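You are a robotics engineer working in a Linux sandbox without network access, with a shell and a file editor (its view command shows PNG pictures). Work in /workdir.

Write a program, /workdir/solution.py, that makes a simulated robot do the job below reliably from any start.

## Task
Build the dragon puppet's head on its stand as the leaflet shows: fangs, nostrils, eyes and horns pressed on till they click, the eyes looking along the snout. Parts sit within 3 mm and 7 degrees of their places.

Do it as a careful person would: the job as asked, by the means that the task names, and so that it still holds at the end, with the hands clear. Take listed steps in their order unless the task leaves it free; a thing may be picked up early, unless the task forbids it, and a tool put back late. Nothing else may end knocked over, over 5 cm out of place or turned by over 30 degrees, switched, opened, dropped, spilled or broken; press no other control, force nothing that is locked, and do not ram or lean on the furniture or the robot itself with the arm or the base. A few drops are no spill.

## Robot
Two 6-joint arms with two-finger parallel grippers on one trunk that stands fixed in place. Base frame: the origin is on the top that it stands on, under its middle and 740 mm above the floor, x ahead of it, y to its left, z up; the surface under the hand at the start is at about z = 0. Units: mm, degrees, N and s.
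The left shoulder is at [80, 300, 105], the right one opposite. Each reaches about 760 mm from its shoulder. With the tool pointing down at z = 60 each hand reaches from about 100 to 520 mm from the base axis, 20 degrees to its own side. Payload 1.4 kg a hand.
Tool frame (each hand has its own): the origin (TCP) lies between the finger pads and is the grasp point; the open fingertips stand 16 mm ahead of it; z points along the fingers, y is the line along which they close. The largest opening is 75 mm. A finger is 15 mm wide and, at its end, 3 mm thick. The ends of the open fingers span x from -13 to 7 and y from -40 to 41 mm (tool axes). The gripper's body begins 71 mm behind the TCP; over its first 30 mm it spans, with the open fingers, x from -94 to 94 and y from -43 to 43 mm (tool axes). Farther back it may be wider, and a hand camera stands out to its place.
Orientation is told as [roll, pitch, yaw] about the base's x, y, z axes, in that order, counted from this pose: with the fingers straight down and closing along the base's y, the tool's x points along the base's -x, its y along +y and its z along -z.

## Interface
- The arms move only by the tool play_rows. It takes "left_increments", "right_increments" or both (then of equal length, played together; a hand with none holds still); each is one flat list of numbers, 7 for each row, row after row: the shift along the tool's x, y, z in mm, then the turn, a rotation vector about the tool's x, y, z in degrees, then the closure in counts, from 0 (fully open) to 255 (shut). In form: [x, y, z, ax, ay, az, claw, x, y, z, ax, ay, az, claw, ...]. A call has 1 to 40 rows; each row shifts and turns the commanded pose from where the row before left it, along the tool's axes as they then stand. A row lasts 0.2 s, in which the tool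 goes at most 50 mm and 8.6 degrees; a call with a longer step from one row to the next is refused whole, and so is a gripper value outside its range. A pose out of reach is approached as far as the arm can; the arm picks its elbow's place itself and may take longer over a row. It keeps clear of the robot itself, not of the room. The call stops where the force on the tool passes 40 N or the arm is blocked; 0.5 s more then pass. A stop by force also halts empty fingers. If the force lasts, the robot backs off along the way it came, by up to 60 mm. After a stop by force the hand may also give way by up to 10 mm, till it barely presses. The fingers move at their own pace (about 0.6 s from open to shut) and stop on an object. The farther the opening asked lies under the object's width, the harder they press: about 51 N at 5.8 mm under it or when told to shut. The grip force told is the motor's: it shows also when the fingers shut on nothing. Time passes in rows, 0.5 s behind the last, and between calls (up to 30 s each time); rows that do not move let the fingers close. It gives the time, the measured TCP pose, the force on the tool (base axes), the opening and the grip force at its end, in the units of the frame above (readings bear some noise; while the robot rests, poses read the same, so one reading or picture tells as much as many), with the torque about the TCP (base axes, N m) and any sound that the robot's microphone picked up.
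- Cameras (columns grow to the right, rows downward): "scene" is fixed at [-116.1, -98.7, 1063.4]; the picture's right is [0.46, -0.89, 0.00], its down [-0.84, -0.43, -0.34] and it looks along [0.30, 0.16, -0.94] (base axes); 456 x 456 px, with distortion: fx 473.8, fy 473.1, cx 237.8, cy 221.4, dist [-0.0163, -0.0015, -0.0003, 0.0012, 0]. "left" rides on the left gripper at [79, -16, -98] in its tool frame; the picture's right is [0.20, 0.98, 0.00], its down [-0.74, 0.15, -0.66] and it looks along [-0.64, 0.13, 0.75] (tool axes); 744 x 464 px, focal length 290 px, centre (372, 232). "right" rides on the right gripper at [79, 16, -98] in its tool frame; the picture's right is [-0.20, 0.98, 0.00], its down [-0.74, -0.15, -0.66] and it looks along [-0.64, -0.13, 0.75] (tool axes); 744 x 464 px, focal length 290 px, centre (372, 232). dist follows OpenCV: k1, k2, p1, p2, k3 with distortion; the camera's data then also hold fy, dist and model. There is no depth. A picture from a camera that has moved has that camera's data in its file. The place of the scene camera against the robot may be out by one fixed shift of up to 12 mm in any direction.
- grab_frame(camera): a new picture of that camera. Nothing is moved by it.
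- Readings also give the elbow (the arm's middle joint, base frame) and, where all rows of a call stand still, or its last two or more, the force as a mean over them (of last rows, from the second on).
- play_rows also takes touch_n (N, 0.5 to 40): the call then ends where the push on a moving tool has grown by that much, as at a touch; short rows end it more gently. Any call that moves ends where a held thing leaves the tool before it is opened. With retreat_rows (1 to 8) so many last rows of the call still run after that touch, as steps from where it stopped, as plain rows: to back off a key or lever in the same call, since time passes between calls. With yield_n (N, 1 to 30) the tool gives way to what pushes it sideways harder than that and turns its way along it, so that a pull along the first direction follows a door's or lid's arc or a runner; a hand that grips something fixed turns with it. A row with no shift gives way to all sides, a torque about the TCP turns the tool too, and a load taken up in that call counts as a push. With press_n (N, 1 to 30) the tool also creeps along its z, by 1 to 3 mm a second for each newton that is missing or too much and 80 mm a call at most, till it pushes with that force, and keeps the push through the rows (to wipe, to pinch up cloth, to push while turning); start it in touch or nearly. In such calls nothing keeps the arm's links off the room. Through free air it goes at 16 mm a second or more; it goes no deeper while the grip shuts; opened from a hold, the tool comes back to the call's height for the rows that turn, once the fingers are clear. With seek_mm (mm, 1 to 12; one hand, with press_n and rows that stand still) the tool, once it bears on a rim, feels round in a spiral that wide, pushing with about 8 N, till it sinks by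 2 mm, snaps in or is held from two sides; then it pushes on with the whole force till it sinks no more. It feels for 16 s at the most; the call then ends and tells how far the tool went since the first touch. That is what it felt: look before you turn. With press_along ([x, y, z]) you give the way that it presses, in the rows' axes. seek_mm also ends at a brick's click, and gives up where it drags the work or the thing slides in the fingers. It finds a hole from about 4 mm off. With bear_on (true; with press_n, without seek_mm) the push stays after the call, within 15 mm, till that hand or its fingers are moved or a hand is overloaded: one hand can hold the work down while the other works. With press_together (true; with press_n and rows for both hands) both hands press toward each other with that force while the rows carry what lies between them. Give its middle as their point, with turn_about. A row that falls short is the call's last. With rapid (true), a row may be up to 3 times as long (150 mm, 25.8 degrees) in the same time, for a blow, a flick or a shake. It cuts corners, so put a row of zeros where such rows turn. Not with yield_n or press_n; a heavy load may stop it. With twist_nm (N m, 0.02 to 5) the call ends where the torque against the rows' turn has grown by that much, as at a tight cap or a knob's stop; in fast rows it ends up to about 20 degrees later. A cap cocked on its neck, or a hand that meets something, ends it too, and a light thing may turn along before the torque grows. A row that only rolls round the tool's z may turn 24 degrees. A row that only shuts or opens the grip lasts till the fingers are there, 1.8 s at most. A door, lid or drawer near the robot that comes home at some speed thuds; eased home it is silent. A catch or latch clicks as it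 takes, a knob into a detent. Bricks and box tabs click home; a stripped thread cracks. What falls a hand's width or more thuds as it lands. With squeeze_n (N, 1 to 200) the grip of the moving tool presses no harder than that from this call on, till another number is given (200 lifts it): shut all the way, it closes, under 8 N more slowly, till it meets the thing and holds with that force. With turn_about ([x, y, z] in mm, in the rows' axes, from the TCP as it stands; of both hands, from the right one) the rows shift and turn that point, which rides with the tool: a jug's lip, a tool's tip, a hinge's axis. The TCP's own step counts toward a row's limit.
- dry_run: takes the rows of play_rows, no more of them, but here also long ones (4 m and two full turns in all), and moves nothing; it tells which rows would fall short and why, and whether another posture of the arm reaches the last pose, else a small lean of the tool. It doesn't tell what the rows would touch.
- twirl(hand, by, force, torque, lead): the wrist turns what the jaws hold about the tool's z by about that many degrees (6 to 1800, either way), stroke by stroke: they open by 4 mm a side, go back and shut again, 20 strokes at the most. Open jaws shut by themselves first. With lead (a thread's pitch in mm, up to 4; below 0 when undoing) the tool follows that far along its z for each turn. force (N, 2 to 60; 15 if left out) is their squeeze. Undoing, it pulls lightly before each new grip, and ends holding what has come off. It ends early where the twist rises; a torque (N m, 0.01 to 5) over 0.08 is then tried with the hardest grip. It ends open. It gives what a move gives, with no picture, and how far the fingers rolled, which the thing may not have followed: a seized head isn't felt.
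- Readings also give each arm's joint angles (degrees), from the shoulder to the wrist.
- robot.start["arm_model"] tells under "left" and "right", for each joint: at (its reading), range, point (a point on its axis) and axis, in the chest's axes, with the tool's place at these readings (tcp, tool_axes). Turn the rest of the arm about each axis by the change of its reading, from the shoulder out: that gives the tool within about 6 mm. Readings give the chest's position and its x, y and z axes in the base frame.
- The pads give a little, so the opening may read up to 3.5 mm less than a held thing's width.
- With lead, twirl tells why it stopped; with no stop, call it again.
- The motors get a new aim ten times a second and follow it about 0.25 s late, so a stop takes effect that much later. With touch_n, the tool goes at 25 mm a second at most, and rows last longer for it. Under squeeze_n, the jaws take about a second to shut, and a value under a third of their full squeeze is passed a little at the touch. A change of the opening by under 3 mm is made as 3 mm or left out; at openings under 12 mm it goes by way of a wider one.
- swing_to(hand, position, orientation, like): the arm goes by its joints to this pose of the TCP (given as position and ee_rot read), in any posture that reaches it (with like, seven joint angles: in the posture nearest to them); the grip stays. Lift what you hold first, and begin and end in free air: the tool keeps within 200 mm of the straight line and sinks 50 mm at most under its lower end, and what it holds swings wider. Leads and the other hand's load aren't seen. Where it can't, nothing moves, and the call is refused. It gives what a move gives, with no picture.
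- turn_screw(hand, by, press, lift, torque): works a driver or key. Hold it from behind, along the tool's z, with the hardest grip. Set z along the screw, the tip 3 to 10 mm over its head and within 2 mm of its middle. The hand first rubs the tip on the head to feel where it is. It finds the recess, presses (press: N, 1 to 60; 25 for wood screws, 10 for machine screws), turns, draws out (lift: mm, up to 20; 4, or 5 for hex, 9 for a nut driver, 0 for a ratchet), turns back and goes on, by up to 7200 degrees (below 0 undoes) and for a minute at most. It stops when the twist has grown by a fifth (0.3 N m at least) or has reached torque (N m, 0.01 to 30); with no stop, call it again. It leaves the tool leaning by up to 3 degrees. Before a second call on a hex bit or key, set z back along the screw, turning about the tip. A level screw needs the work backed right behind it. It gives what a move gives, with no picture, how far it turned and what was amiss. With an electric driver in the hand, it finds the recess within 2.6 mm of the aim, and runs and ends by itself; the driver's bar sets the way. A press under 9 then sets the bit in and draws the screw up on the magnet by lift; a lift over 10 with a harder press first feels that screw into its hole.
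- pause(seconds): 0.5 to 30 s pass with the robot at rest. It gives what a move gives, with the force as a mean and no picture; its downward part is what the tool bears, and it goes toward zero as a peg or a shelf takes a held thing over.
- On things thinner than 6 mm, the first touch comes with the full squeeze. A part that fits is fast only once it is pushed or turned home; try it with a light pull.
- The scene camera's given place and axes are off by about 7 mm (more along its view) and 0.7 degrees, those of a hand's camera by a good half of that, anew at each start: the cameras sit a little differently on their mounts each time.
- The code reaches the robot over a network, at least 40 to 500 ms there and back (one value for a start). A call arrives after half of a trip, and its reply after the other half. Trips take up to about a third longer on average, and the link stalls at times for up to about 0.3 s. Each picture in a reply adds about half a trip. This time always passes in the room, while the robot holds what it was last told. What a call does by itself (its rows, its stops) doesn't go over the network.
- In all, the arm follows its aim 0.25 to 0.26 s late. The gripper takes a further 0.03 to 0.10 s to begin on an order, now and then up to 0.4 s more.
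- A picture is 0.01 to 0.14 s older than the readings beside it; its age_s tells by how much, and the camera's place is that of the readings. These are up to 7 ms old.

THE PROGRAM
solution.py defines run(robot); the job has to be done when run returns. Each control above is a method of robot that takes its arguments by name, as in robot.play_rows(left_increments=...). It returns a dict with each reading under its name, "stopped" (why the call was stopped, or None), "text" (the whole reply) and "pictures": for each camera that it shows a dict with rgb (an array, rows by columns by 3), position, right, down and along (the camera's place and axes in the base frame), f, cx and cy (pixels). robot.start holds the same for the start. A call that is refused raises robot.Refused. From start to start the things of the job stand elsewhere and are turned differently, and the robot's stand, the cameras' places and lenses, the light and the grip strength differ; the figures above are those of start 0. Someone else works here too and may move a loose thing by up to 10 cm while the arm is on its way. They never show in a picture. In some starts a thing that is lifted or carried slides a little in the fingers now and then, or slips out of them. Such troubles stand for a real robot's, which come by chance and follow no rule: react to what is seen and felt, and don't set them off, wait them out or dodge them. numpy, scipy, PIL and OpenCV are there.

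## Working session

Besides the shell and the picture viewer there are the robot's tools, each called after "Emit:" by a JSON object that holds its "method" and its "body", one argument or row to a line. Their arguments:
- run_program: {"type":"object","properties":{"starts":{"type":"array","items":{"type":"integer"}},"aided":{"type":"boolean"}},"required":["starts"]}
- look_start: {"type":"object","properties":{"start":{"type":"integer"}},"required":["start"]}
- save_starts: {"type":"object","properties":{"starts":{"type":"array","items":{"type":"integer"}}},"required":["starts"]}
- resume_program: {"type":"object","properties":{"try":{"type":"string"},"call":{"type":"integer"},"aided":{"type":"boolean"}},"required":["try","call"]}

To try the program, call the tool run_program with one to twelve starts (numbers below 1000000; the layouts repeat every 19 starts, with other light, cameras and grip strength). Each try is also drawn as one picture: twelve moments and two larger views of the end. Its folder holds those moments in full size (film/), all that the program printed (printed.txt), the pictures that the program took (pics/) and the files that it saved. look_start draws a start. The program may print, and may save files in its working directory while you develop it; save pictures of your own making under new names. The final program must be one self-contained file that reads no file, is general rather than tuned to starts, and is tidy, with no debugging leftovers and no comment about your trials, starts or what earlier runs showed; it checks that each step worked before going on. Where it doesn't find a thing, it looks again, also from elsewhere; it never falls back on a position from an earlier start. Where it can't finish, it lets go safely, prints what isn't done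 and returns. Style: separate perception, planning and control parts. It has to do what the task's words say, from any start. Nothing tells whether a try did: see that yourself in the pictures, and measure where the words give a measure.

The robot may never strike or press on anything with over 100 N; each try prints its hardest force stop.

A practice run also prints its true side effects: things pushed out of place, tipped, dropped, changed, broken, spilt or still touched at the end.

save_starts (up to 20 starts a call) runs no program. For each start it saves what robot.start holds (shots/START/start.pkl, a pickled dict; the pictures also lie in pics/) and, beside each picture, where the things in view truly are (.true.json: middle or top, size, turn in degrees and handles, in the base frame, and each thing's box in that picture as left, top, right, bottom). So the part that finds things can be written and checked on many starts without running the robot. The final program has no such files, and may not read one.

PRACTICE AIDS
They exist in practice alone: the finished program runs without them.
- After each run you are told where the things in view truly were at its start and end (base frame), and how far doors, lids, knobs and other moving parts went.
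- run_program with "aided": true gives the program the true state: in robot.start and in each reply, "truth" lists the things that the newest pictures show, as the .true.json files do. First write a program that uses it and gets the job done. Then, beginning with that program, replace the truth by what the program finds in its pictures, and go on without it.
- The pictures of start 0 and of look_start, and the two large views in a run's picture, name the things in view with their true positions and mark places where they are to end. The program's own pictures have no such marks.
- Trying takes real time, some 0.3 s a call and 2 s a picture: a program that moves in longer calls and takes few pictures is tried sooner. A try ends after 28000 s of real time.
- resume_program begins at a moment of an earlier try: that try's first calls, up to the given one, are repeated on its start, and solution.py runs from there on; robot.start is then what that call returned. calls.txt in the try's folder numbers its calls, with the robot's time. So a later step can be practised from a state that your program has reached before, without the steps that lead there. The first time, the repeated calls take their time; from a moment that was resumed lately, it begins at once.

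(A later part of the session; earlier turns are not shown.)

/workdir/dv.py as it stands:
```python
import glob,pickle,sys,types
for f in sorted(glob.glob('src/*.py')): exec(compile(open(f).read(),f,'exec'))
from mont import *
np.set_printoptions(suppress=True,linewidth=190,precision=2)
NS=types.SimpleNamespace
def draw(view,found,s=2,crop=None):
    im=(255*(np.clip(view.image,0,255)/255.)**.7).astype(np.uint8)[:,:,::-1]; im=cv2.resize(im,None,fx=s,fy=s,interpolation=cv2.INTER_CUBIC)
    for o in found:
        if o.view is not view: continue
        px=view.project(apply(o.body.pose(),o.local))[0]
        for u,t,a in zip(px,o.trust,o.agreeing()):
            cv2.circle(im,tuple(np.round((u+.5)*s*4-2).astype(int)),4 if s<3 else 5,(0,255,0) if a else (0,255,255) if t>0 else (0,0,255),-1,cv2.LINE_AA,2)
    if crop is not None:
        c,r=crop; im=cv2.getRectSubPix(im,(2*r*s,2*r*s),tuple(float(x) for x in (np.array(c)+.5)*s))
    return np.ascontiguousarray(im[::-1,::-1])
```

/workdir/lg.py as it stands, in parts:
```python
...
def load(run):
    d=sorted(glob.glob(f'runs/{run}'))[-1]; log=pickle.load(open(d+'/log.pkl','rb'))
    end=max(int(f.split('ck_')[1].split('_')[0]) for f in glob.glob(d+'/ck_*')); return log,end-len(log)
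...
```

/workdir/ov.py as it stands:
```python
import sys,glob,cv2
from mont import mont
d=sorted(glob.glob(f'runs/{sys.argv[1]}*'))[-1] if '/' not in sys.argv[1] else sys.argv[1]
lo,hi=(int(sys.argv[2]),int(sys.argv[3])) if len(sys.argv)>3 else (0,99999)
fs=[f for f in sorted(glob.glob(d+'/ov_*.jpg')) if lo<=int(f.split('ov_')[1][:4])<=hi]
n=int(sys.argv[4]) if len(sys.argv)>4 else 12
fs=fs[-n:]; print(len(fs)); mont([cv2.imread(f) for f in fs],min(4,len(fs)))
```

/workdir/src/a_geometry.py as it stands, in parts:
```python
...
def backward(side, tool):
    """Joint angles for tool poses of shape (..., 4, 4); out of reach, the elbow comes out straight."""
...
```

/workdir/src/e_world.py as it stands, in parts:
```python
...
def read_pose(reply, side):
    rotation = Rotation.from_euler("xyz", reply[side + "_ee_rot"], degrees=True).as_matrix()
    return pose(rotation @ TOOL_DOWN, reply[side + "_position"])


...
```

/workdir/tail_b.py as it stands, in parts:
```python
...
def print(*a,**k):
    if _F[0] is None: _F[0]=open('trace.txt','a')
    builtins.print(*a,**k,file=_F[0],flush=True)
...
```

```bash
cd /workdir && cat src/e_world.py
```

```text
# ======================================================================
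# Perception: what is known of the workplace
# ======================================================================

def camera_pose(picture):
    u, _, v = np.linalg.svd(np.stack([picture["right"], picture["down"], picture["along"]], 1))
    return pose(u @ v, picture["position"])


def read_pose(reply, side):
    rotation = Rotation.from_euler("xyz", reply[side + "_ee_rot"], degrees=True).as_matrix()
    return pose(rotation @ TOOL_DOWN, reply[side + "_position"])


def fixed(kind, shape, frame):
    return Body(kind, shape, Frame(frame))


def hand_bodies(tool, opening):
    return ([Body("finger", FINGERS[s], Frame(pose(None, s * opening / 2 * Y), parent=tool)) for s in (1, -1)]
            + [Body("arm", PALM, Frame(np.eye(4), parent=tool))])


def link_bodies(tool):
    points = tool.chain()[1]
    return [fixed("arm", shape, pose(turn_onto(Z, end - start), start))
            for shape, start, end in zip(LINKS, points[1:4], points[2:5])]


def arm_bodies(tool, opening):
    camera = Body("arm", CAMERA_BOX[tool.errors.side], Frame(np.eye(4), parent=tool))
    return hand_bodies(tool, opening) + link_bodies(tool) + [camera]


def middle_tint(paint):
    return np.mean(PAINTS[paint][:2], 0)


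def gains_against(cast):
    gains = np.exp([-cast[0], 0, -cast[1]]).astype(np.float32)
    return gains / gains.mean()


def find_mat(view):
    """The mat's pose from a picture that shows most of it."""
    def painted(points, paint):
        pixels, depth = view.project(points)
        return likeness(tint(view.colours(pixels)), paint) * view.frames(pixels, depth)

    cell = 4.0
    flat = grid(np.arange(0, 760, cell), np.arange(-800, 800, cell), [MAT_TOP])[:, :, 0]
    pixels, depth = view.project(flat)
    tints = tint(view.colours(pixels))[view.frames(pixels, depth)]
    blueness = np.where(tints[:, 2] > 3.3, tints[:, 1] - tints[:, 0], -1)
    view.image *= gains_against(np.median(tints[blueness >= np.percentile(blueness, 88)], 0)[:2] - middle_tint("blue"))
    blue = cv2.morphologyEx((painted(flat, "blue") > 0.5).astype(np.uint8), cv2.MORPH_OPEN, np.ones((9, 9)))
    if blue.sum() * cell ** 2 < 1.2 * MAT_HALF.prod():
        raise Trouble("the mat is not in sight")
    middle, best = flat[blue > 0].mean(0), []
    for yaw in range(-30, 31, 2):
        points = middle + (flat - [380, 0, MAT_TOP]) @ turn(yaw * Z).T
        fit = cv2.blur(painted(points, "blue") - 0.5 * painted(points, "wood") - 0.05,
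                       tuple(int(2 * half / cell) for half in MAT_HALF[::-1]))
        best.append((fit.max(), yaw, points[np.unravel_index(fit.argmax(), fit.shape)]))
    _, yaw, centre = max(best, key=lambda option: option[0])
    mat = Body("mat", SHAPES["mat"], Frame(pose(turn(yaw * Z), centre), Unknown([0.01, 0.01, 3, 20, 20, 0.01])))
    view.bodies = [mat]
    adjust([view], [mat], [mat.frame.error], (8, 5, 3))
    mat.frame = Frame(mat.pose(), Unknown([0.001, 0.001, 0.6, 8, 8, 0.001]))
    return mat


class Held:
    """A part between the fingers. They centre it and set it square, but leave it free to lie anywhere on the pads."""

    def __init__(self, kind, in_hand, grip):
        meant = inverse(grip.tools)
        pivot = grip.tools[:3, 3] + grip.tools[:3, :3] @ [0, 0, 9.0]
        if kind in SPUN and abs(grip.tools[2, 1]) < 0.5:
            square = turn_onto(in_hand[:3, 2], in_hand[:3, 2] * [1, 0, 1])
        else:
            square = np.eye(3) if kind == "eye" else turn_onto(in_hand[:3, :3] @ grip.tools[:3, 1], Y)
        frame = turned_about(in_hand, square, apply(in_hand, pivot))
        if kind in TURNED:
            pivot = (EYE_MIDDLE if kind == "eye" else pivot * Z)
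        self.nominal = shifted(frame, (apply(meant, pivot) - apply(frame, pivot)) * Y)
        self.kind, self.grip, self.pivot, self.carry, self.tries = kind, grip, pivot, None, 0
        self.error = Unknown([4.0 if kind == "eye" else 0.8, 4.0, 4.0 if kind == "eye" else 0.8, 1.5, 0.3, 1.5])

    def body(self, tool):
        return Body(self.kind, SHAPES[self.kind], Frame(self.nominal, self.error, self.pivot, tool))

    def in_hand(self):
        return Frame(self.nominal, self.error, self.pivot).local()


class World:
    """The things on the table and the arms' errors, as far as the pictures have told."""

    def __init__(self, start):
        self.errors = {side: ArmErrors(side, inverse(read_pose(start, side)) @ camera_pose(start["pictures"][side]))
                       for side in SIDES}
        self.gains = {camera: np.ones(3, np.float32) for camera in SIDES + ("scene",)}
        self.furniture = [fixed("table", SHAPES["table"], np.eye(4)), fixed("arm", MAST, np.eye(4))]
        self.pedestals = {side: fixed("arm", PEDESTAL, pose(None, arm_base(side) * [1, 1, 0])) for side in SIDES}
        self.mat = self.stand = None
        self.landmarks, self.walls, self.blocks, self.unexplored, self.loose, self.built = [], [], [], [], [], []
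        self.held, self.tools, self.trails = {side: None for side in SIDES}, {}, []

    def things(self):
        return self.furniture + self.landmarks + self.loose + self.built

    def ground(self, points):
        """The height of what things lie on at these points."""
        height = np.zeros(points.shape[:-1])
        for body in self.landmarks:
            if body.kind in ("mat", "rack"):
                local = apply(inverse(body.pose()), points)
                height[(np.abs(local[..., :2]) < body.shape.high[:2]).all(-1)] = MAT_TOP + max(body.shape.high[2], 0)
        return height

    def settling(self, body):
        """How far up a body has to go to lie on the ground, unless it stands on or in something."""
        depth = -afloat(body, self.ground)
        return depth if abs(depth) < 5 and body.shape.radius < 40 else 0.0

    def tool(self, arm):
        """The frame of an arm's tool. It stays the same while the arm rests, and keeps its errors over short moves."""
        last = self.tools.get(arm.side)
        if last is None or np.abs(last.joints - arm.joints).max() > 0.06:
            kept = math.exp(-stretch(last.joints, arm.joints) / 150) if last else 0.0
            self.tools[arm.side] = ToolFrame(self.errors[arm.side], arm.joints, arm.headings,
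                                             kept and kept * last.play.value, 0.13 - 0.07 * kept)
        return self.tools[arm.side]

    def space(self, side, other=None, without=()):
        """What an arm has to keep clear of, the other arm too if that is given."""
        bodies = self.things() + self.walls + self.blocks + self.unexplored + [self.pedestals[OTHER[side]]]
        if other is not None:
            bodies += self.arm_and_load(other)
        return Space(self.errors[side], [body for body in bodies if body not in without])

    def arm_and_load(self, arm):
        return arm_bodies(self.tool(arm), arm.opening) + self.loads(arm.side, self.tool(arm))

    def loads(self, side, tool):
        return [self.held[side].body(tool)] if self.held[side] else []

    def base(self, seat):
        return next(body for body in self.landmarks + self.built if body.kind == seat.base)

    def seat_pose(self, seat):
        return self.base(seat).pose() @ seat.pose

    def lying(self, kind):
        return [body for body in self.loose if body.kind == kind]

    def on_seat(self, seat):
        return next((body for body in self.built if body.seat is seat), None)

    def holding_spots(self, seat):
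        """Where the seat's base has to be held down while a part is pressed on, if that would tip it."""
        beyond = apply(inverse(self.stand.pose()), self.seat_pose(seat)[:3, 3])[0]
        return HOLDS[seat.base, np.sign(beyond)] if abs(beyond) > 66 and seat.kind != "pin" else []

    def take(self, side, body, held):
        self.loose, self.built = ([other for other in bodies if other is not body] for bodies in (self.loose, self.built))
        self.held[side] = held

    def lose(self, side, place):
        self.held[side] = None
        self.trails.append(place)

    def set_on(self, seat, goal):
        frame = Frame(goal, Unknown([1.0] * 6), SHAPES[seat.kind].centre, self.base(seat).frame)
        self.built.append(Body(seat.kind, SHAPES[seat.kind], frame))
        self.built[-1].seat = seat
        return self.built[-1]

    def check(self, body, views):
        """Looks how a part sits on its seat. One that sits wrong counts as loose again."""
        seat, base = body.seat, self.base(body.seat)
        body.frame.error = Unknown([3.0] * 3 + [2.0] * 3)
        found = self.fit(views, [body, base])
        merit = agreement([outline for outline in found if outline.body is body])
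        turned, moved = body.frame.error.value[:3], body.frame.error.value[3:]
        print("CHECK", seat.kind, round(merit, 2), turned.round(1), moved.round(1), base.frame.error.value.round(1))
        body.frame.error = Unknown([1.0] * 6)
        if not seat.clicks:
            body.home = merit > 0.25 and norm(moved) < 2.2 and norm(turned) < 5

    def review_built(self, views):
        """Forgets the small parts that the views no longer show on their seats."""
        found = self.fit(views, [body for body in self.built if body.kind in ("jaw", "skull")])
        small = [body for body in self.built if body.kind not in ("jaw", "skull")]
        found = [outline for view in views for outline in outlines(view, small, 2.5)]
        for body in small:
            own = [outline for outline in found if outline.body is body]
            print("FINAL", body.kind, sum(len(outline.trust) for outline in own), round(agreement(own), 2))
            if sum(len(outline.trust) for outline in own) > 60 and agreement(own) < 0.04:
                self.built.remove(body)
                self.trails.append(body.centre())

    def review(self, body, views):
        """Recognises a loose part anew in near views, as whichever of its look-alikes suits them best."""
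        self.loose.remove(body)
        witnesses, place = self.witnesses(views), body.centre() * [1, 1, 0] + self.ground(body.centre()[None])[0] * Z
        same = loose_body(body.kind, body.pose(), 8.0, 4.0)
        options = [rate(views, turn_gaze(views, same) if body.kind == "eye" else same, self.ground, (12, 8, 5, 3, 2))]
        if options[0].merit < 0.65:
            options += [recognise(witnesses, kind, place, self.ground, 8 + 0.4 * body.shape.radius)
                        for kind in next(kinds for kinds in LOOK_ALIKES if body.kind in kinds)]
        print("REVIEW", *[f"{o.kind}{o.merit * 100:.0f}/{o.pose()[2, 2]:.1f}{'' if o.sure else '?'}" for o in options if o])
        best = max(filter(None, options), key=lambda option: option.merit + 0.03 * (option is options[0]))
        if best.merit < 0.3:
            self.trails.append(place)
            raise Trouble(f"the {body.kind} is not where it was")
        if not self.missing()[best.kind] and self.lying(best.kind):
            mistaken = min(self.lying(best.kind), key=lambda other: other.merit)
            self.loose.remove(mistaken)
            self.trails.append(mistaken.centre())
        self.loose.append(best)
        witnesses.add(best)
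        self.fit(views, [best], (3, 2))
        return best

    def free_spots(self, kind, without, count):
        """Spots on the mat or before it with room round them for a kind, at an easy reach for one arm or both."""
        size = 0.6 * SHAPES[kind].radius
        spots = np.vstack([self.on_mat(15, size + 22).reshape(-1, 3),
                           self.cells(-215, -MAT_HALF[0] - size - 22, -400, 400, 15).reshape(-1, 3) * [1, 1, 0]])
        others = [body for body in self.things() + self.blocks if body is not without and body.kind not in ("table", "mat")]
        room = Space(None, others).distances(spots + 6 * Z, 200.0) - size
        strain = np.array([np.abs(norm((spots - arm_base(side))[:, :2]) - 330) for side in SIDES])
        weights = np.array([np.exp(np.minimum(room, 65) / 12 - (each / 90) ** 2 - 1.5 * (spots[:, 2] == 0)) * (room > 12) + 1e-30
                            for each in (*strain, strain.max(0))])
        return RANDOM.choice(spots, count, p=(weights / weights.sum(1, keepdims=True)).mean(0))

    def image(self, camera, picture):
        return cv2.GaussianBlur(picture["rgb"].astype(np.float32), (0, 0), 0.6) * self.gains[camera]

    def scene_view(self, picture):
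        lens = np.array([[picture["f"], 0, picture["cx"]], [0, picture["f"], picture["cy"]], [0, 0, 1]])
        image = cv2.undistort(self.image("scene", picture), lens, np.asarray(picture.get("dist", np.zeros(5))))
        return View(image, picture["f"], lens[:2, 2] - 0.5, Frame(camera_pose(picture)))

    def hand_view(self, picture, arm, other):
        errors, tool, far = self.errors[arm.side], self.tool(arm), self.tool(other)
        view = View(self.image(arm.side, picture), picture["f"], (picture["cx"] - 0.5, picture["cy"] - 0.5),
                    Frame(errors.mount, errors.seating, parent=tool), tool=tool)
        view.hand, view.plays = hand_bodies(tool, arm.opening), [tool.play, far.play]
        view.loads = self.loads(arm.side, tool) + self.loads(other.side, far)
        view.robot = (view.hand + link_bodies(tool)[:2] + arm_bodies(far, other.opening)
                      + list(self.pedestals.values()) + view.loads)
        view.bodies = self.things() + view.robot
        return view

    def fit(self, views, bodies, widths=(6, 4, 2.5, 2)):
        """Fits the bodies and what the hands hold to the views. Tells for each kind how well the last view agrees."""
        bodies = list(dict.fromkeys(bodies + [load for view in views for load in view.loads]))
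        unknowns = [body.frame.error for body in bodies] + [play for view in views for play in view.plays]
        return adjust(views, bodies, unknowns, widths)

    def cells(self, x0, x1, y0, y1, spacing):
        """A level grid over a part of the table, told from the mat's middle."""
        return apply(self.mat.pose(), grid(np.arange(x0, x1, spacing), np.arange(y0, y1, spacing), [0.0])[:, :, 0])

    def on_mat(self, spacing, border=0.0):
        x, y = MAT_HALF - border
        return self.cells(-x, x, -y, y, spacing)

    def on_table(self, spacing):
        return self.cells(TABLE_BEYOND[0], MAT_HALF[0] + 110, TABLE_BEYOND[2] + 20, TABLE_BEYOND[3] - 20, spacing) * [1, 1, 0]

    def round_about(self, place, spacing):
        span = np.arange(-135, 136, spacing)
        return grid(span + place[0], span + place[1], [0.0])[:, :, 0]

    def open_cells(self, cells):
        """Points just over those of the cells that are on the table and free of known things."""
        points = cells.reshape(-1, 3) + (self.ground(cells.reshape(-1, 3))[:, None] + 8) * Z
        return points[Space(None, self.things() + self.walls + list(self.pedestals.values())).distances(points) > 4]

    def witnesses(self, views, without=()):
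        for view in views:
            view.bodies = [body for body in self.things() + view.robot if body not in without]
        return Witnesses(views, [body for body in self.things() if body.kind in ("table", "mat", "rack")])

    def place_mat(self, picture):
        """Finds the mat. Till the hands' cameras have seen more, all round it counts as taken."""
        self.mat = find_mat(self.scene_view(picture))
        self.landmarks = [self.mat]
        x0, x1, y0, y1 = TABLE_BEYOND
        walls = [block(x1, x1 + 200, y0, y1, -50, 1200), block(x0, x1, y1, y1 + 200, -50, 1200),
                 block(x0, x1, y0 - 200, y0, -50, 1200)]
        self.walls = [Body("wall", Shape([Hull(points) for points in walls]), self.mat.frame)]
        board = pose(turn(25 * Y), [MAT_HALF[0] + 10, 0, -MAT_TOP])
        self.unexplored = [fixed("unknown", Shape([Hull(block(x0 + 70, x1, y0, y1, 0, 90))]), self.mat.pose()),
                           fixed("unknown", Shape([Hull(block(0, 200, y0, y1, 0, 600))]), self.mat.pose() @ board)]

    def balance(self, views):
        """Takes out each camera's colour cast, going by the mat and the table."""
        for side in SIDES:
            witnesses = self.witnesses([view for view in views if view.tool.errors.side == side])
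            bare = self.cells(-270, -180, -400, 400, 15) * [1, 1, 0]
            casts = [np.median(np.vstack([tints for _, tints, _ in witnesses.tints(cells.reshape(-1, 3))]), 0)[:2]
                     - middle_tint(paint) for cells, paint in ((self.on_mat(15, 35), "blue"), (bare, "wood"))]
            gains = gains_against(np.mean(casts, 0))
            self.gains[side] = self.gains[side] * gains
            for view in witnesses.views:
                view.image *= gains

    def calibrate(self, views, bodies, widths):
        """Fits the arms' errors and the bodies' places together."""
        fingers = [body for view in views for body in view.hand[:2]]
        unknowns = [unknown for errors in self.errors.values() for unknown in errors.unknowns]
        unknowns += [body.frame.error for body in bodies] + [view.tool.play for view in views]
        return agreement(adjust(views, bodies + fingers, unknowns, widths, most=160))

    def missing(self):
        """How many parts of each kind are not accounted for."""
        known = self.loose + self.built + [grip for grip in self.held.values() if grip]
        return COUNTS - collections.Counter(part.kind for part in known)

    def search(self, views, cells):
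        """Looks among the cells for the parts that are not accounted for."""
        witnesses, missing = self.witnesses(views), self.missing()
        for kinds in LOOK_ALIKES:
            self.loose += discover(witnesses, {kind: missing[kind] for kind in kinds}, cells, self.ground)

    def take_in(self, views):
        """Learns the arms' errors and what stands on the table from views all over it."""
        arms = self.errors.values()
        self.balance(views)
        adjust(views, [body for view in views for body in view.hand[:2]], [e.seating for e in arms], (12, 6, 3))
        adjust(views, [self.mat], [u for e in arms for u in (e.offsets, e.footing)] + [self.mat.frame.error],
               (45, 30, 20, 12, 8, 5), most=120)
        if self.calibrate(views, [self.mat], (4, 2.5)) < 0.3:
            raise Trouble("the hands' pictures do not agree with the mat")
        for view in views:
            view.tool.play.hold([0.02] * 6)
        self.landmarks, self.loose = [self.mat], []
        leaflet = find_leaflet(self.witnesses(views).views, self.mat.pose())
        self.landmarks += [leaflet] if leaflet else []
        for kind in ("stand", "rack"):
            self.landmarks += discover(self.witnesses(views), {kind: 1}, self.on_mat(8) * [1, 1, 0], self.ground)
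        self.stand = next((body for body in self.landmarks if body.kind == "stand"), None)
        if self.stand is None:
            raise Trouble("the stand is not in sight")
        if self.stand.pose()[1, 0] < 0:
            self.stand.frame = loose_body("stand", self.stand.pose() @ pose(turn(180 * Z))).frame
        self.search(views, self.on_table(5))
        sharp = [body for body in self.loose if body.merit > 0.45]
        self.calibrate(views, [self.mat, self.stand] + sharp, (3, 2))
        self.blocks = wooden_blocks(Witnesses(views, self.furniture[:1] + [self.mat]), self.on_mat(3, 5))
        self.unexplored = [] if leaflet else self.unexplored[1:]
```

```bash
cd /workdir && cat tail_b.py | head -120; cat lg.py; grep -v "^ *REVIEW" runs/025_start1/trace.txt | cut -c1-150 | grep -n -i -A14 "pin" | head -70
```

```text
import builtins,time
_T0=time.time(); _LIMIT=75*60; _F=[None]; _EV=[]
def print(*a,**k):
    if _F[0] is None: _F[0]=open('trace.txt','a')
    builtins.print(*a,**k,file=_F[0],flush=True)
def _wrap(cls,name,after=None,before=None):
    f=getattr(cls,name)
    def g(s,*a,**k):
        if before: before(s,*a)
        r=f(s,*a,**k)
        if after: after(s,r,*a)
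        return r
    setattr(cls,name,g)
_B=[None]; _P=[]
def _show(f,tag):
    o=f.offset(); say(f.hands,' ',tag,o[:3,3].round(1),turn_vector(o).round(1),'F',f.arm.force.round(),f.hands.rig.sounds or '')
def _plan(s,c,*a): say(_B[0],s.kind,c.side,c.to,round(c.cost,1),'lean',round(angle_between((c.start@c.grip.tools)[:3,2],-Z)),round(angle_between((c.goal@c.grip.tools)[:3,2],-Z)),'w',c.grip.widths,c.grip.openings,'at',c.start[:3,3].round(),'to',c.goal[:3,3].round())
_wrap(Fitting,'align',lambda f,r:_show(f,'aligned')); _wrap(Fitting,'lower',lambda f,r:_show(f,'lowered')); _wrap(Fitting,'wiggle',lambda f,r,h:_show(f,'wiggled'))
_wrap(Fitting,'press',lambda f,r:(_show(f,'pressed'),print('    ',*_P),_P.clear()))
_wrap(Arm,'push',lambda s,r,*a:_P.append(f'{s.side[0]}{norm(s.force):.0f}@{forward(s.side,s.joints)[0][2,3]:.1f}'))
_wrap(CarryPlanner,'plan',_plan); _wrap(CarryPlanner,'plan_press',_plan)
_wrap(Hands,'nudge',before=lambda b,body,side,tool,shift:say(b,'NUDGE',body.kind,side,body.centre().round(),shift.round()))
_wrap(Builder,'sweep',lambda b,r,*a:say(b,'SWEPT',len(r)))
_wrap(World,'search',lambda w,r,*a:print('  missing',dict(w.missing())))
_wrap(World,'lose',lambda w,r,*a:say(_B[0],'LOST',a[0],a[1].round()))
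def _heard(s,r,*a):
    if r.get('heard') and r['heard']!='snap' or r.get('stopped'): say(_B[0],'EVENT',r.get('heard'),r.get('stopped'))
_wrap(Rig,'call',_heard)
def _index(seat): return [i for i,s in enumerate(SEATS) if s is seat][0]
def _before(b,seat):
    checkpoint(b,f's{_index(seat)}')
    if time.time()-_T0>_LIMIT: raise TimeoutError('dev limit')
_wrap(Builder,'advance',before=_before)
def through(b,last=99):
    _B[0]=b; w=b.world
    try:
        if w.stand is None: b.survey()
        for seat in b.undone():
            if _index(seat)>last: return
            n=b.rig.robot.n
            try: b.mount(seat); _EV.append(f'{seat.kind[:2]}{b.rig.robot.n-n}')
            except Trouble as t:
                say(b,'GAVE UP',t); _EV.append(f'{seat.kind.upper()}!{b.rig.robot.n-n}'); b.leave()
                if seat.kind in ('jaw','skull'): return
        b.review_head(); b.leave()
    except Exception as e:
        _EV.append(repr(e)[:80]); raise
    finally: builtins.print(*_EV,f'{(time.time()-_T0)/60:.0f}min')
run=guarded(lambda b,extra:through(b))
"lg.py RUN lo hi [kind] : calls of a logged try; with a kind, that kind's truth as it changes"
import sys,glob,pickle,numpy as np
np.set_printoptions(suppress=True,linewidth=190,precision=1)
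def load(run):
    d=sorted(glob.glob(f'runs/{run}'))[-1]; log=pickle.load(open(d+'/log.pkl','rb'))
    end=max(int(f.split('ck_')[1].split('_')[0]) for f in glob.glob(d+'/ck_*')); return log,end-len(log)
if __name__=='__main__':
    log,first=load(sys.argv[1]); lo,hi=int(sys.argv[2]),int(sys.argv[3]); kinds=sys.argv[4:]; last={}
    for i,(name,k,r) in enumerate(log,first+1):
        if not lo<=i<=hi: continue
        if kinds:
            T=r.get('truth') or []; T=T['things'] if isinstance(T,dict) else T
            for kind in kinds:
                s=' '.join(f"{np.array(t['centre'])}y{t.get('yaw',t.get('turn'))}t{t.get('tilt')}" for t in T if kind in t['name'])
                if s and s!=last.get(kind): print(i,kind,s); last[kind]=s
        elif name=='grab_frame': print(i,'pic',k['camera'][0])
        else:
            key=[a for a in k if 'incr' in a][0]; s=key.split('_')[0]; rows=np.array(k[key]).reshape(-1,7)
            print(i,s[0],len(rows),f"{np.linalg.norm(rows[:,:3],axis=1).sum():.0f}mm",np.array(r[s+'_position']),'o',r[s+'_opening'],'F',np.array(r[s+'_contact_force']).round(),r.get('heard') or '',(r['stopped'] or '')[:60],'REACH' if 'out of reach' in r['text'] else '')
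61:[622] pin left seat 2.4 lean 12 50 w 15.8 24.8 at [ 141. -189.    3.] to [ 384. -111.   93.]
62-[676]   aligned [-0.3 -0.7 49. ] [ 0.  -0.1 -0.2] F [-1. -0. -1.] 
63-[685]   lowered [ 0.7 -0.1 -1.8] [0.1 0.5 0.1] F [-1.  2. -0.] 
64:CHECK pin 0.83 [ 0.2 -0.5  0.2] [ 0.2  0.5 -0.2] [-0.4 -0.3  0.3 -0.8 -0.6  0.2]
65-[698] crest right seat 0.6 lean 27 27 w 4.0 18.0 at [ 405. -247.   12.] to [365.  50. 115.]
66-[738]   aligned [-0.  -0.1 11.5] [ 0.2  0.2 -0. ] F [-0. -1.  0.] 
67-[740]   lowered [ 0.6 -0.6 -0.4] [-0.2 -0.3  0. ] F [2. 1. 3.] 
68-CHECK crest 0.71 [-0.1  0.2 -0.1] [ 1.2 -0.5 -0.7] [ 0.2 -0.1  0.4 -1.4  0.4  0.1]
69-[752] nostril right seat 2.7 lean 29 28 w 15.8 29.8 at [ 332. -343.   10.] to [377.  94. 125.]
70-[797]   aligned [-10.8  -0.9  -0.3] [-0.1  1.7  0. ] F [-0. -1.  8.] 
71-[798]   lowered [-9.9  0.6  0.5] [0.1 1.9 0. ] F [-0.  0.  8.] 
72-nostril: there is no room for a hand to push
73-[800] nostril left seat 2.5 lean 11 11 w 15.8 29.8 at [376.  94. 125.] to [376.  94. 124.]
74-nostril: the nostril is not in the grip
75-[822] nostril left seat 2.5 lean 11 11 w 15.8 29.8 at [376.  94. 125.] to [376.  94. 124.]
76-[855]   pressed [-3.2 -0.1  0. ] [ 0.9 -0.4  2.3] F [-1.  0.  0.] ['snap']
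77-     r15@155.2 l8@142.8 l11@142.1 l16@140.1 l1@143.8 r2@157.0
78-CHECK nostril 0.47 [-0.2 -0.4  0.2] [-0.2 -0.3 -0.4] [ 0.4 -0.2 -1.7 -1.8 -1.4  0.2]
--
140:FINAL pin 63 0.13
141-FINAL crest 141 0.2
142-FINAL nostril 143 0.63
143-FINAL nostril 148 0.63
144-FINAL eye 258 0.42
145-FINAL eye 274 0.45
146-FINAL ear 69 0.71
147-FINAL ear 68 0.57
148-FINAL horn 162 0.61
149-FINAL horn 204 0.74
150-FINAL frill 359 0.3
151-cpu 225 calls 1422
```

```bash
cd /workdir && python3 lg.py 025_start1 600 1422 pin | cut -c1-100 | head -40; sed -n 65,139p runs/025_start1/trace.txt | grep -v "REVIEW\|CHECK" | cut -c1-130
```

```text
600 pin [ 175. -183.   10.]y95.0t15
643 pin [ 175. -182.   11.]y93.0t20
644 pin [ 176. -182.   34.]y93.0t20
645 pin [ 239. -198.  323.]y-32.0t85
646 pin [ 301. -108.   97.]y-91.0t44
648 pin [ 301. -108.   97.]y-92.0t44
650 pin [ 308. -108.   90.]y-90.0t43
651 pin [ 309. -107.   91.]y-89.0t43
652 pin [ 310. -108.   93.]y-90.0t43
653 pin [ 310. -107.   92.]y-89.0t44
654 pin [ 310. -108.   93.]y-90.0t44
657 pin [ 310. -109.   94.]y-89.0t44
658 pin [ 309. -109.   93.]y-89.0t44
664 pin [ 309. -106.   92.]y-89.0t43
665 pin [ 310. -106.   92.]y-89.0t43
667 pin [ 310. -107.   93.]y-89.0t44
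670 pin [ 309. -109.   93.]y-89.0t44
671 pin [ 310. -108.   93.]y-89.0t44
672 pin [ 311. -107.   92.]y-89.0t44
673 pin [ 310. -109.   93.]y-89.0t44
674 pin [ 309. -107.   92.]y-89.0t44
677 pin [ 317. -108.   93.]y-89.0t44
678 pin [ 322. -108.   92.]y-89.0t44
679 pin [ 328. -108.   92.]y-89.0t44
680 pin [ 334. -108.   93.]y-89.0t44
681 pin [ 339. -108.   92.]y-89.0t44
682 pin [ 344. -108.   92.]y-89.0t44
683 pin [ 349. -108.   92.]y-89.0t44
684 pin [ 354. -108.   92.]y-90.0t44
685 pin [ 360. -109.   92.]y-89.0t44
686 pin [ 360. -108.   92.]y-90.0t60
740 pin [ 360. -108.   92.]y-92.0t60
741 pin [ 360. -108.   92.]y-90.0t60
772 pin [ 360. -108.   93.]y-90.0t61
773 pin [ 360. -108.   93.]y-90.0t60
774 pin [ 360. -109.   93.]y-90.0t60
777 pin [ 359. -109.   93.]y-90.0t60
779 pin [ 359. -109.   92.]y-92.0t60
780 pin [ 360. -109.   92.]y-90.0t60
785 pin [ 360. -109.   93.]y-90.0t60
[586]   lowered [ 1.2 -0.2 17.3] [-0.7 -0.6 -0.2] F [-1.  0.  1.] 
skull: the skull does not go in
[587] skull right seat 0.3 lean 18 17 w 56.0 70.0 at [365.  -9. 103.] to [365. -10.  85.]
[607]   aligned [-0.1 -0.5 20. ] [-0.2 -0.1 -0.1] F [-1. -1. -4.] 
[610]   lowered [-0.5  0.2  1.1] [ 0.   0.1 -0.1] F [2. 2. 2.] 
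[622] pin left seat 2.4 lean 12 50 w 15.8 24.8 at [ 141. -189.    3.] to [ 384. -111.   93.]
[676]   aligned [-0.3 -0.7 49. ] [ 0.  -0.1 -0.2] F [-1. -0. -1.] 
[685]   lowered [ 0.7 -0.1 -1.8] [0.1 0.5 0.1] F [-1.  2. -0.] 
[698] crest right seat 0.6 lean 27 27 w 4.0 18.0 at [ 405. -247.   12.] to [365.  50. 115.]
[738]   aligned [-0.  -0.1 11.5] [ 0.2  0.2 -0. ] F [-0. -1.  0.] 
[740]   lowered [ 0.6 -0.6 -0.4] [-0.2 -0.3  0. ] F [2. 1. 3.] 
[752] nostril right seat 2.7 lean 29 28 w 15.8 29.8 at [ 332. -343.   10.] to [377.  94. 125.]
[797]   aligned [-10.8  -0.9  -0.3] [-0.1  1.7  0. ] F [-0. -1.  8.] 
[798]   lowered [-9.9  0.6  0.5] [0.1 1.9 0. ] F [-0.  0.  8.] 
nostril: there is no room for a hand to push
[800] nostril left seat 2.5 lean 11 11 w 15.8 29.8 at [376.  94. 125.] to [376.  94. 124.]
nostril: the nostril is not in the grip
[822] nostril left seat 2.5 lean 11 11 w 15.8 29.8 at [376.  94. 125.] to [376.  94. 124.]
[855]   pressed [-3.2 -0.1  0. ] [ 0.9 -0.4  2.3] F [-1.  0.  0.] ['snap']
     r15@155.2 l8@142.8 l11@142.1 l16@140.1 l1@143.8 r2@157.0
[866] nostril left seat 4.8 lean 43 42 w 15.8 29.8 at [ 128. -233.    1.] to [357.  94. 125.]
[894]   aligned [-0.  -0.7  9.4] [-0.4 -0.   0.1] F [-1. -2.  0.] 
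[895]   lowered [1.9 0.5 3.9] [-0.2 -0.8  0.1] F [-1. -1.  4.] 
[899] nostril left seat 2.5 lean 11 11 w 15.8 29.8 at [357.  94. 125.] to [357.  94. 124.]
[924]   pressed [0.5 0.2 0.7] [-0.2 -0.2  0.1] F [ 0. -1. -0.] ['snap']
     r15@154.8 l7@146.5 l12@145.3 l15@143.0 l3@147.1 r1@156.5
[936] eye right seat 0.4 lean 25 25 w 23.8 37.8 at [ 203. -397.    9.] to [382. -12. 143.]
[972]   aligned [-0.3 -0.3  9.6] [-0.   0.2 -0.1] F [-2.  1. -1.] 
[973]   lowered [ 0.2 -0.9  0.8] [-0.3 -0.1 -0. ] F [2. 1. 3.] 
[978]   pressed [-0.7 -2.  -0.5] [ 0.  -0.4 -0.1] F [0. 1. 1.] ['snap']
     r8@162.8 r11@161.9 r16@160.9 r20@157.9 r1@162.6
[990] eye right seat 1.7 lean 23 23 w 23.8 37.8 at [ 366. -280.   10.] to [352. -12. 142.]
[1035]   aligned [-0.1 -0.5  9. ] [ 0.2  0.1 -0. ] F [0. 1. 1.] 
[1036]   lowered [-0.8 -0.8  1.4] [-0.2 -0.4 -0.1] F [2. 2. 3.] 
[1039]   pressed [-1.7  0.2  0.4] [ 0.1 -0.3  0.2] F [-1. -0. -1.] ['snap']
     r9@160.0 r12@158.6 r2@160.0
[1051] ear right seat 0.4 lean 40 39 w 4.0 18.0 at [ 406. -372.   12.] to [383. -86. 133.]
[1074]   aligned [-0.2  0.1 12.5] [-0.  -0.1 -0. ] F [ 0. -0.  0.] 
[1076]   wiggled [-3.8  1.1 10.7] [1.  1.3 0.2] F [-1. -1.  1.] 
[1077]   lowered [-2.9  2.  10.4] [1.1 1.2 0.1] F [-1. -0.  2.] 
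ear: the ear does not go in
[1078] ear right seat 0.4 lean 40 39 w 4.0 18.0 at [385. -84. 143.] to [382. -87. 133.]
[1090]   aligned [ 0.   0.3 11.4] [-0.1 -0.  -0.5] F [-0.  0.  0.] 
[1092]   lowered [-0.5 -0.2 -0.1] [ 0.2  0.2 -0.3] F [1. 0. 2.] 
[1104] ear right seat 0.3 lean 30 30 w 4.0 18.0 at [ 405. -322.   12.] to [347. -86. 133.]
[1138]   aligned [-0.1  0.5 11.6] [-0.3  0.1 -0.1] F [ 0.  0. -0.] 
[1140]   lowered [-0.2 -0.  -0.7] [ 0.2  0.2 -0.3] F [1. 2. 1.] 
[1152] horn right ground 8.9 lean 12 2 w 16.0 25.0 at [ 348. -449.   10.] to [ 322. -374.   19.]
[1182] horn right ground 5.7 lean 22 23 w 16.0 30.0 at [ 398. -468.   10.] to [253.  44.  19.]
[1213] horn right ground 4.2 lean 32 50 w 16.0 30.0 at [ 324. -372.   19.] to [259. -50.  11.]
[1246] horn left seat 0.7 lean 33 34 w 16.0 30.0 at [258. -50.   9.] to [382. -52. 142.]
[1279]   aligned [ 0.2 -0.1 10.7] [-0.2  1.  -0.2] F [ 0. -0.  1.] 
[1281]   wiggled [ 0.8 -0.5  1.3] [ 0.4 -0.3  0.1] F [ 2. -1.  2.] 
```

```bash
cd /workdir && python3 lg.py 025_start1 786 1422 pin | cut -c1-100 | head -30; python3 lg.py 025_start1 764 800 | cut -c1-110; python3 ov.py 025_start1 766 797 8
```

```text
786 pin [ 360. -109.   93.]y-90.0t60
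787 pin [ 359. -109.   93.]y-91.0t60
788 pin [ 359. -108.   97.]y-88.0t61
791 pin [ 359. -108.   93.]y-91.0t60
792 pin [ 359. -108.   96.]y-88.0t61
793 pin [ 360. -107.  102.]y-85.0t63
794 pin [ 366. -103.  119.]y-71.0t69
795 pin [ 369. -103.  120.]y-68.0t69
798 pin [ 371. -103.  118.]y-68.0t69
799 pin [ 372. -107.  106.]y-78.0t64
800 pin [ 372. -107.  106.]y-79.0t64
801 pin [ 365. -109.   99.]y-67.0t62
809 pin [ 365. -109.   99.]y-69.0t62
811 pin [ 365. -109.   99.]y-70.0t62
813 pin [ 364. -108.   99.]y-71.0t62
815 pin [ 364. -108.   99.]y-72.0t62
816 pin [ 364. -108.   99.]y-73.0t62
818 pin [ 364. -108.   99.]y-74.0t62
819 pin [ 363. -108.   98.]y-75.0t62
820 pin [ 352. -108.   93.]y-92.0t60
821 pin [ 350. -109.   93.]y-91.0t60
822 pin [ 349. -109.   92.]y-95.0t60
853 pin [ 349. -109.   91.]y-95.0t60
854 pin [ 349. -109.   92.]y-95.0t60
895 pin [ 349. -109.   92.]y-97.0t60
896 pin [ 349. -109.   92.]y-95.0t60
921 pin [ 349. -109.   92.]y-96.0t61
922 pin [ 349. -109.   91.]y-95.0t60
923 pin [ 349. -109.   92.]y-95.0t60
973 pin [ 349. -109.   92.]y-94.0t60
764 r 3 0mm [ 339.3 -339.7   27.9] o 14.8 F [-0. -1. -0.]   
765 r 11 23mm [ 338.2 -339.3   49.6] o 14.8 F [-1. -0. -0.]   
766 r 25 528mm [387.3  83.1 163.2] o 14.8 F [ 0. -2. -1.]   
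767 pic r
768 l 35 566mm [297.3 155.5 141. ] o 25.1 F [0. 0. 0.]   
769 pic l
770 r 8 23mm [382.3  85.5 148.2] o 14.8 F [-1. -2.  0.]   
771 r 5 7mm [384.9  89.  152.3] o 14.8 F [-1. -1.  1.]   
772 r 4 3mm [385.3  89.8 148. ] o 14.8 F [2. 1. 2.]   
773 r 15 12mm [386.1  89.5 148.2] o 14.8 F [0. 0. 2.]   
774 r 21 21mm [383.2  88.5 141.8] o 14.8 F [-1. -2.  3.]   
775 pic r
776 pic l
777 r 6 17mm [382.8  87.4 142.1] o 14.8 F [1. 1. 2.]   
778 r 23 9mm [381.7  87.2 142.5] o 14.8 F [1. 1. 0.]   
779 r 26 8mm [383.5  88.9 144.7] o 14.8 F [-0.  0. -1.]   
780 r 20 14mm [383.4  88.2 145.9] o 14.8 F [1. 1. 1.]   
781 r 8 10mm [382.2  86.4 152.5] o 14.8 F [ 0.  0. -1.]   
782 pic r
783 pic l
784 r 4 7mm [380.2  84.5 149.5] o 14.4 F [-1. -1.  0.]   
785 r 17 11mm [379.2  86.7 148.3] o 14.4 F [0. 0. 3.]   
786 r 13 13mm [380.2  86.3 148.1] o 14.4 F [-2. -0.  4.]   
787 r 17 19mm [380.7  85.6 146.7] o 14.4 F [-2. -2.  6.]   
788 r 12 12mm [382.6  87.7 145.8] o 14.4 F [-2. -2.  8.]   
789 pic r
790 pic l
791 r 5 12mm [381.2  85.7 147.2] o 14.4 F [-2. -1.  6.]   
792 r 4 14mm [382.4  86.7 145.4] o 14.4 F [-2. -2.  8.]   
793 r 9 10mm [384.5  90.3 145.1] o 14.4 F [-1. -2.  8.]   
794 r 17 18mm [389.   94.6 140. ] o 14.4 F [-1. -1.  9.]   
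795 r 16 10mm [390.   96.6 139.9] o 14.4 F [-0. -1.  8.]   
796 pic r
797 pic l
798 r 9 18mm [390.7  94.9 141. ] o 14.4 F [-0.  0.  8.]   
799 r 3 0mm [386.2  91.2 135.4] o 29.6 F [1. 1. 7.]   
800 r 13 54mm [383.5  89.  133.7] o 29.6 F [-2. -1.  3.]   
7
```

View /workdir/tmp/a.png

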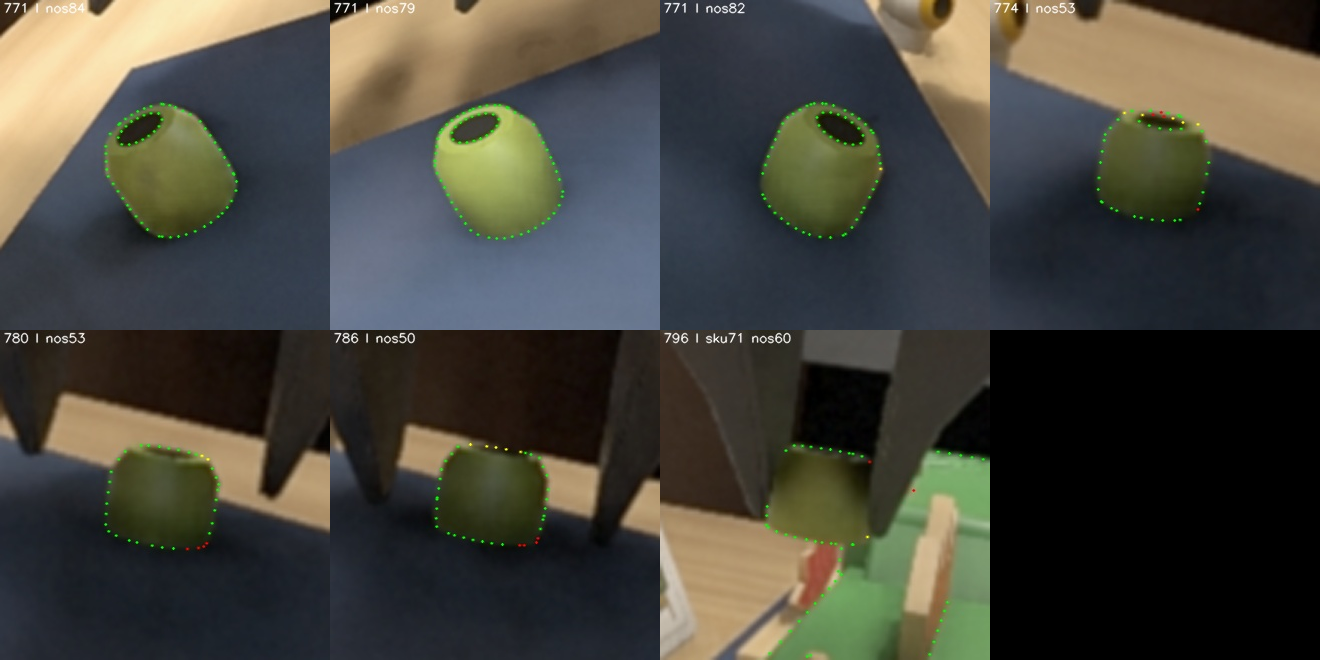

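```bash
cd /workdir && sed -i "s#runs/{sys.argv\[1\]}\*#runs/{sys.argv[1]}#" ov.py; grep -n glob ov.py; cat > tmp/j.py <<'E'
import sys; sys.path.insert(0,'.')
from dv import *
from lg import load
log,first=load(sys.argv[1]); lo,hi=int(sys.argv[2]),int(sys.argv[3])
for i,(name,k,r) in enumerate(log,first+1):
    if lo<=i<=hi and name=='play_rows':
        s=[a for a in k if 'incr' in a][0].split('_')[0]
        print(i,s[0],backward(s,read_pose(r,s)).round(1),np.array(r[s+'_joint angles']),np.array(r[s+'_contact_force']).round())
E
python3 tmp/j.py 025_start1 766 790
```

```text
1:import sys,glob,cv2
3:d=sorted(glob.glob(f'runs/{sys.argv[1]}'))[-1] if '/' not in sys.argv[1] else sys.argv[1]
5:fs=[f for f in sorted(glob.glob(d+'/ov_*.jpg')) if lo<=int(f.split('ov_')[1][:4])<=hi]
766 r [49.3 46.2 31.6 76.  88.9 -1.5] [49.3 46.3  0.  31.4 76.2 89.  -1.6] [ 0. -2. -1.]
768 l [  39.   -24.7  126.3   54.8   89.1 -115.1] [  39.   -24.6    0.   126.3   54.8   89.1 -115.1] [0. 0. 0.]
770 r [49.9 56.9 13.8 87.2 89.1 -0.7] [49.9 55.1  0.  17.3 85.4 89.1 -0.7] [-1. -2.  0.]
771 r [49.8 56.5 13.8 86.  89.  -0.2] [49.8 55.4  0.  16.  84.9 89.  -0.2] [-1. -1.  1.]
772 r [49.9 55.  17.8 83.8 89.1 -0.6] [49.9 55.2  0.  17.4 84.  89.1 -0.5] [2. 1. 2.]
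773 r [49.8 53.9 20.  82.5 89.  -0.7] [49.8 53.5  0.  20.8 82.  89.  -0.7] [0. 0. 2.]
774 r [50.  55.3 18.5 84.1 89.1 -0.6] [50.  55.7  0.  17.7 84.5 89.2 -0.6] [-1. -2.  3.]
777 r [50.1 57.  15.  86.2 89.5 -0.7] [50.1 56.7  0.  15.6 85.9 89.5 -0.7] [1. 1. 2.]
778 r [50.2 57.6 13.8 87.1 89.5 -0.7] [50.2 57.   0.  14.8 86.5 89.5 -0.7] [1. 1. 0.]
779 r [50.1 50.5 27.5 78.6 89.4 -0.6] [50.1 50.3  0.  27.9 78.4 89.4 -0.6] [-0.  0. -1.]
780 r [50.1 54.2 19.9 83.3 89.4 -0.7] [50.1 53.6  0.  21.  82.7 89.4 -0.7] [1. 1. 1.]
781 r [50.1 53.8 18.9 84.2 89.7 -0.7] [50.1 53.7  0.  19.2 84.  89.7 -0.7] [ 0.  0. -1.]
784 r [50.  54.3 18.6 85.1 89.1 -0.9] [50.  54.8  0.  17.6 85.6 89.1 -0.9] [-1. -1.  0.]
785 r [50.3 55.1 17.3 85.5 89.3 -0.6] [50.2 55.4  0.  16.6 85.9 89.2 -0.6] [0. 0. 3.]
786 r [50.1 54.5 18.6 84.7 89.1 -1. ] [50.1 54.9  0.  17.7 85.2 89.1 -1. ] [-2. -0.  4.]
787 r [50.1 55.3 17.2 85.6 89.3 -0.7] [50.1 55.9  0.  16.  86.2 89.3 -0.6] [-2. -2.  6.]
788 r [50.  57.2 13.8 86.8 89.2 -0.7] [50.  55.9  0.  16.3 85.5 89.2 -0.7] [-2. -2.  8.]
```

```bash
cd /workdir && f(){ grep -v "REVIEW\|CHECK\|FINAL" runs/025_start$1/trace.txt | cut -c1-125; }; echo == 2; f 2 | sed -n 1,28p; f 2 | tail -12; echo == 3; f 3 | grep -n -i "fang\|GAVE" | head -40
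```

```text
== 2
[48] SWEPT 22
  missing {}
[56] jaw left seat 4.2 lean 3 3 w 52.0 57.5 at [357. 497.   9.] to [364. 190.  64.]
[92]   aligned [ 0.2  0.6 11.2] [ 0.5 -0.2 -0.4] F [ 1. -1. -2.] 
[94]   lowered [0.5 0.1 0. ] [-0.1  0.1  0.1] F [2. 0. 1.] 
tongue: the right arm does not get there
tongue: the right arm does not get there
tongue: the right arm does not get there
tongue: the right arm does not get there
tongue: the right arm does not get there
tongue: the right arm does not get there
tongue: the right arm does not get there
tongue: the right arm does not get there
tongue: the right arm does not get there
tongue: the right arm does not get there
tongue: the right arm does not get there
tongue: the right arm does not get there
tongue: the right arm does not get there
tongue: the right arm does not get there
[140] GAVE UP the tongue is not in place
[149] fang left seat 4.7 lean 22 68 w 12.0 21.0 at [206.  90.  15.] to [381. 246.  82.]
[195]   aligned [-0.2  0.3  8.3] [ 0.3  1.  -0. ] F [ 1. -1. -0.] 
[196]   lowered [-0.5 -0.5  0.9] [-0.2  0.5 -0. ] F [1. 2. 2.] 
[200] fang left seat 2.4 lean 14 14 w 12.0 26.0 at [381. 246.  83.] to [381. 246.  82.]
[217]   pressed [-0.3  0.3  1.3] [-0.1  0.1 -0.2] F [-1. -0. -1.] ['snap']
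     l6@104.3 l11@102.5 l2@104.3
[228] fang left seat 4.4 lean 18 71 w 12.0 21.0 at [258. 460.  15.] to [380. 286.  82.]
[251]   aligned [ 0.1 -0.7  8.8] [ 0.3 -0.8 -0.3] F [1. 0. 1.] 
    self.advance(seat)
    ~~~~~~~~~~~~^^^^^^
  File "solution.py", line 3002, in g
    if before: before(s,*a)
               ~~~~~~^^^^^^
  File "solution.py", line 3025, in _before
    if time.time()-_T0>_LIMIT: raise TimeoutError('dev limit')
                               ^^^^^^^^^^^^^^^^^^^^^^^^^^^^^^^
TimeoutError: dev limit

taken
cpu 257 calls 1509
== 3
10:[155] fang left ground 6.4 lean 20 43 w 12.0 26.0 at [206. 341.  16.] to [371. 373.  12.]
11:[178] fang left seat 2.4 lean 13 13 w 12.0 26.0 at [371. 374.   9.] to [379. 148.  82.]
15:fang: the fang does not go in
16:[229] fang left seat 0.1 lean 15 14 w 12.0 26.0 at [380. 148.  89.] to [379. 148.  82.]
20:fang: the fang does not go in
21:[243] fang left ground 3.7 lean 20 20 w 12.0 26.0 at [380. 147.  87.] to [327. 452.   9.]
22:[258] fang left seat 2.4 lean 13 13 w 12.0 26.0 at [326. 453.  10.] to [379. 148.  82.]
27:[309] fang left ground 8.0 lean 28 35 w 12.0 17.5 at [288. 295.  16.] to [264. 438.  12.]
28:[338] fang left seat 2.3 lean 0 0 w 12.0 26.0 at [262. 437.  10.] to [379. 188.  82.]
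33:[384] fang left seat 5.1 lean 13 76 w 12.0 17.5 at [186.  59.  16.] to [346. 148.  82.]
36:[427] fang left seat 2.8 lean 4 4 w 12.0 26.0 at [347. 148.  83.] to [347. 148.  82.]
39:[455] fang right ground 7.1 lean 13 5 w 12.0 21.0 at [248.  10.  15.] to [ 326. -306.   15.]
40:[484] fang right ground 5.6 lean 6 6 w 12.0 26.0 at [ 325. -306.   15.] to [134.  62.   6.]
41:[512] fang right seat 5.3 lean 13 76 w 12.0 17.5 at [134.  61.   7.] to [347. 188.  82.]
45:fang: the fang does not go in
46:[564] fang right seat 2.3 lean 64 63 w 12.0 17.5 at [348. 189.  86.] to [347. 188.  82.]
49:[598] fang left seat 2.8 lean 10 10 w 12.0 26.0 at [346. 188.  83.] to [346. 188.  82.]
50:fang: the fang is not in the grip
51:[614] fang left seat 2.7 lean 8 8 w 12.0 26.0 at [346. 188.  83.] to [346. 188.  82.]
52:fang: the fang is not in the grip
53:[631] fang left seat 2.7 lean 8 8 w 12.0 26.0 at [346. 188.  83.] to [346. 188.  82.]
54:fang: the fang is not in the grip
55:[646] fang left seat 2.8 lean 10 10 w 12.0 26.0 at [346. 188.  83.] to [346. 188.  82.]
56:fang: the fang is not in the grip
57:[662] fang left seat 2.8 lean 10 10 w 12.0 26.0 at [346. 188.  83.] to [346. 188.  82.]
58:fang: the fang is not in the grip
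59:[683] fang left seat 2.7 lean 8 8 w 12.0 26.0 at [346. 188.  83.] to [346. 188.  82.]
60:fang: the fang is not in the grip
61:[696] fang left seat 2.7 lean 8 8 w 12.0 26.0 at [346. 188.  83.] to [346. 188.  82.]
62:fang: the fang is not in the grip
63:[712] GAVE UP the fang is not in place
```

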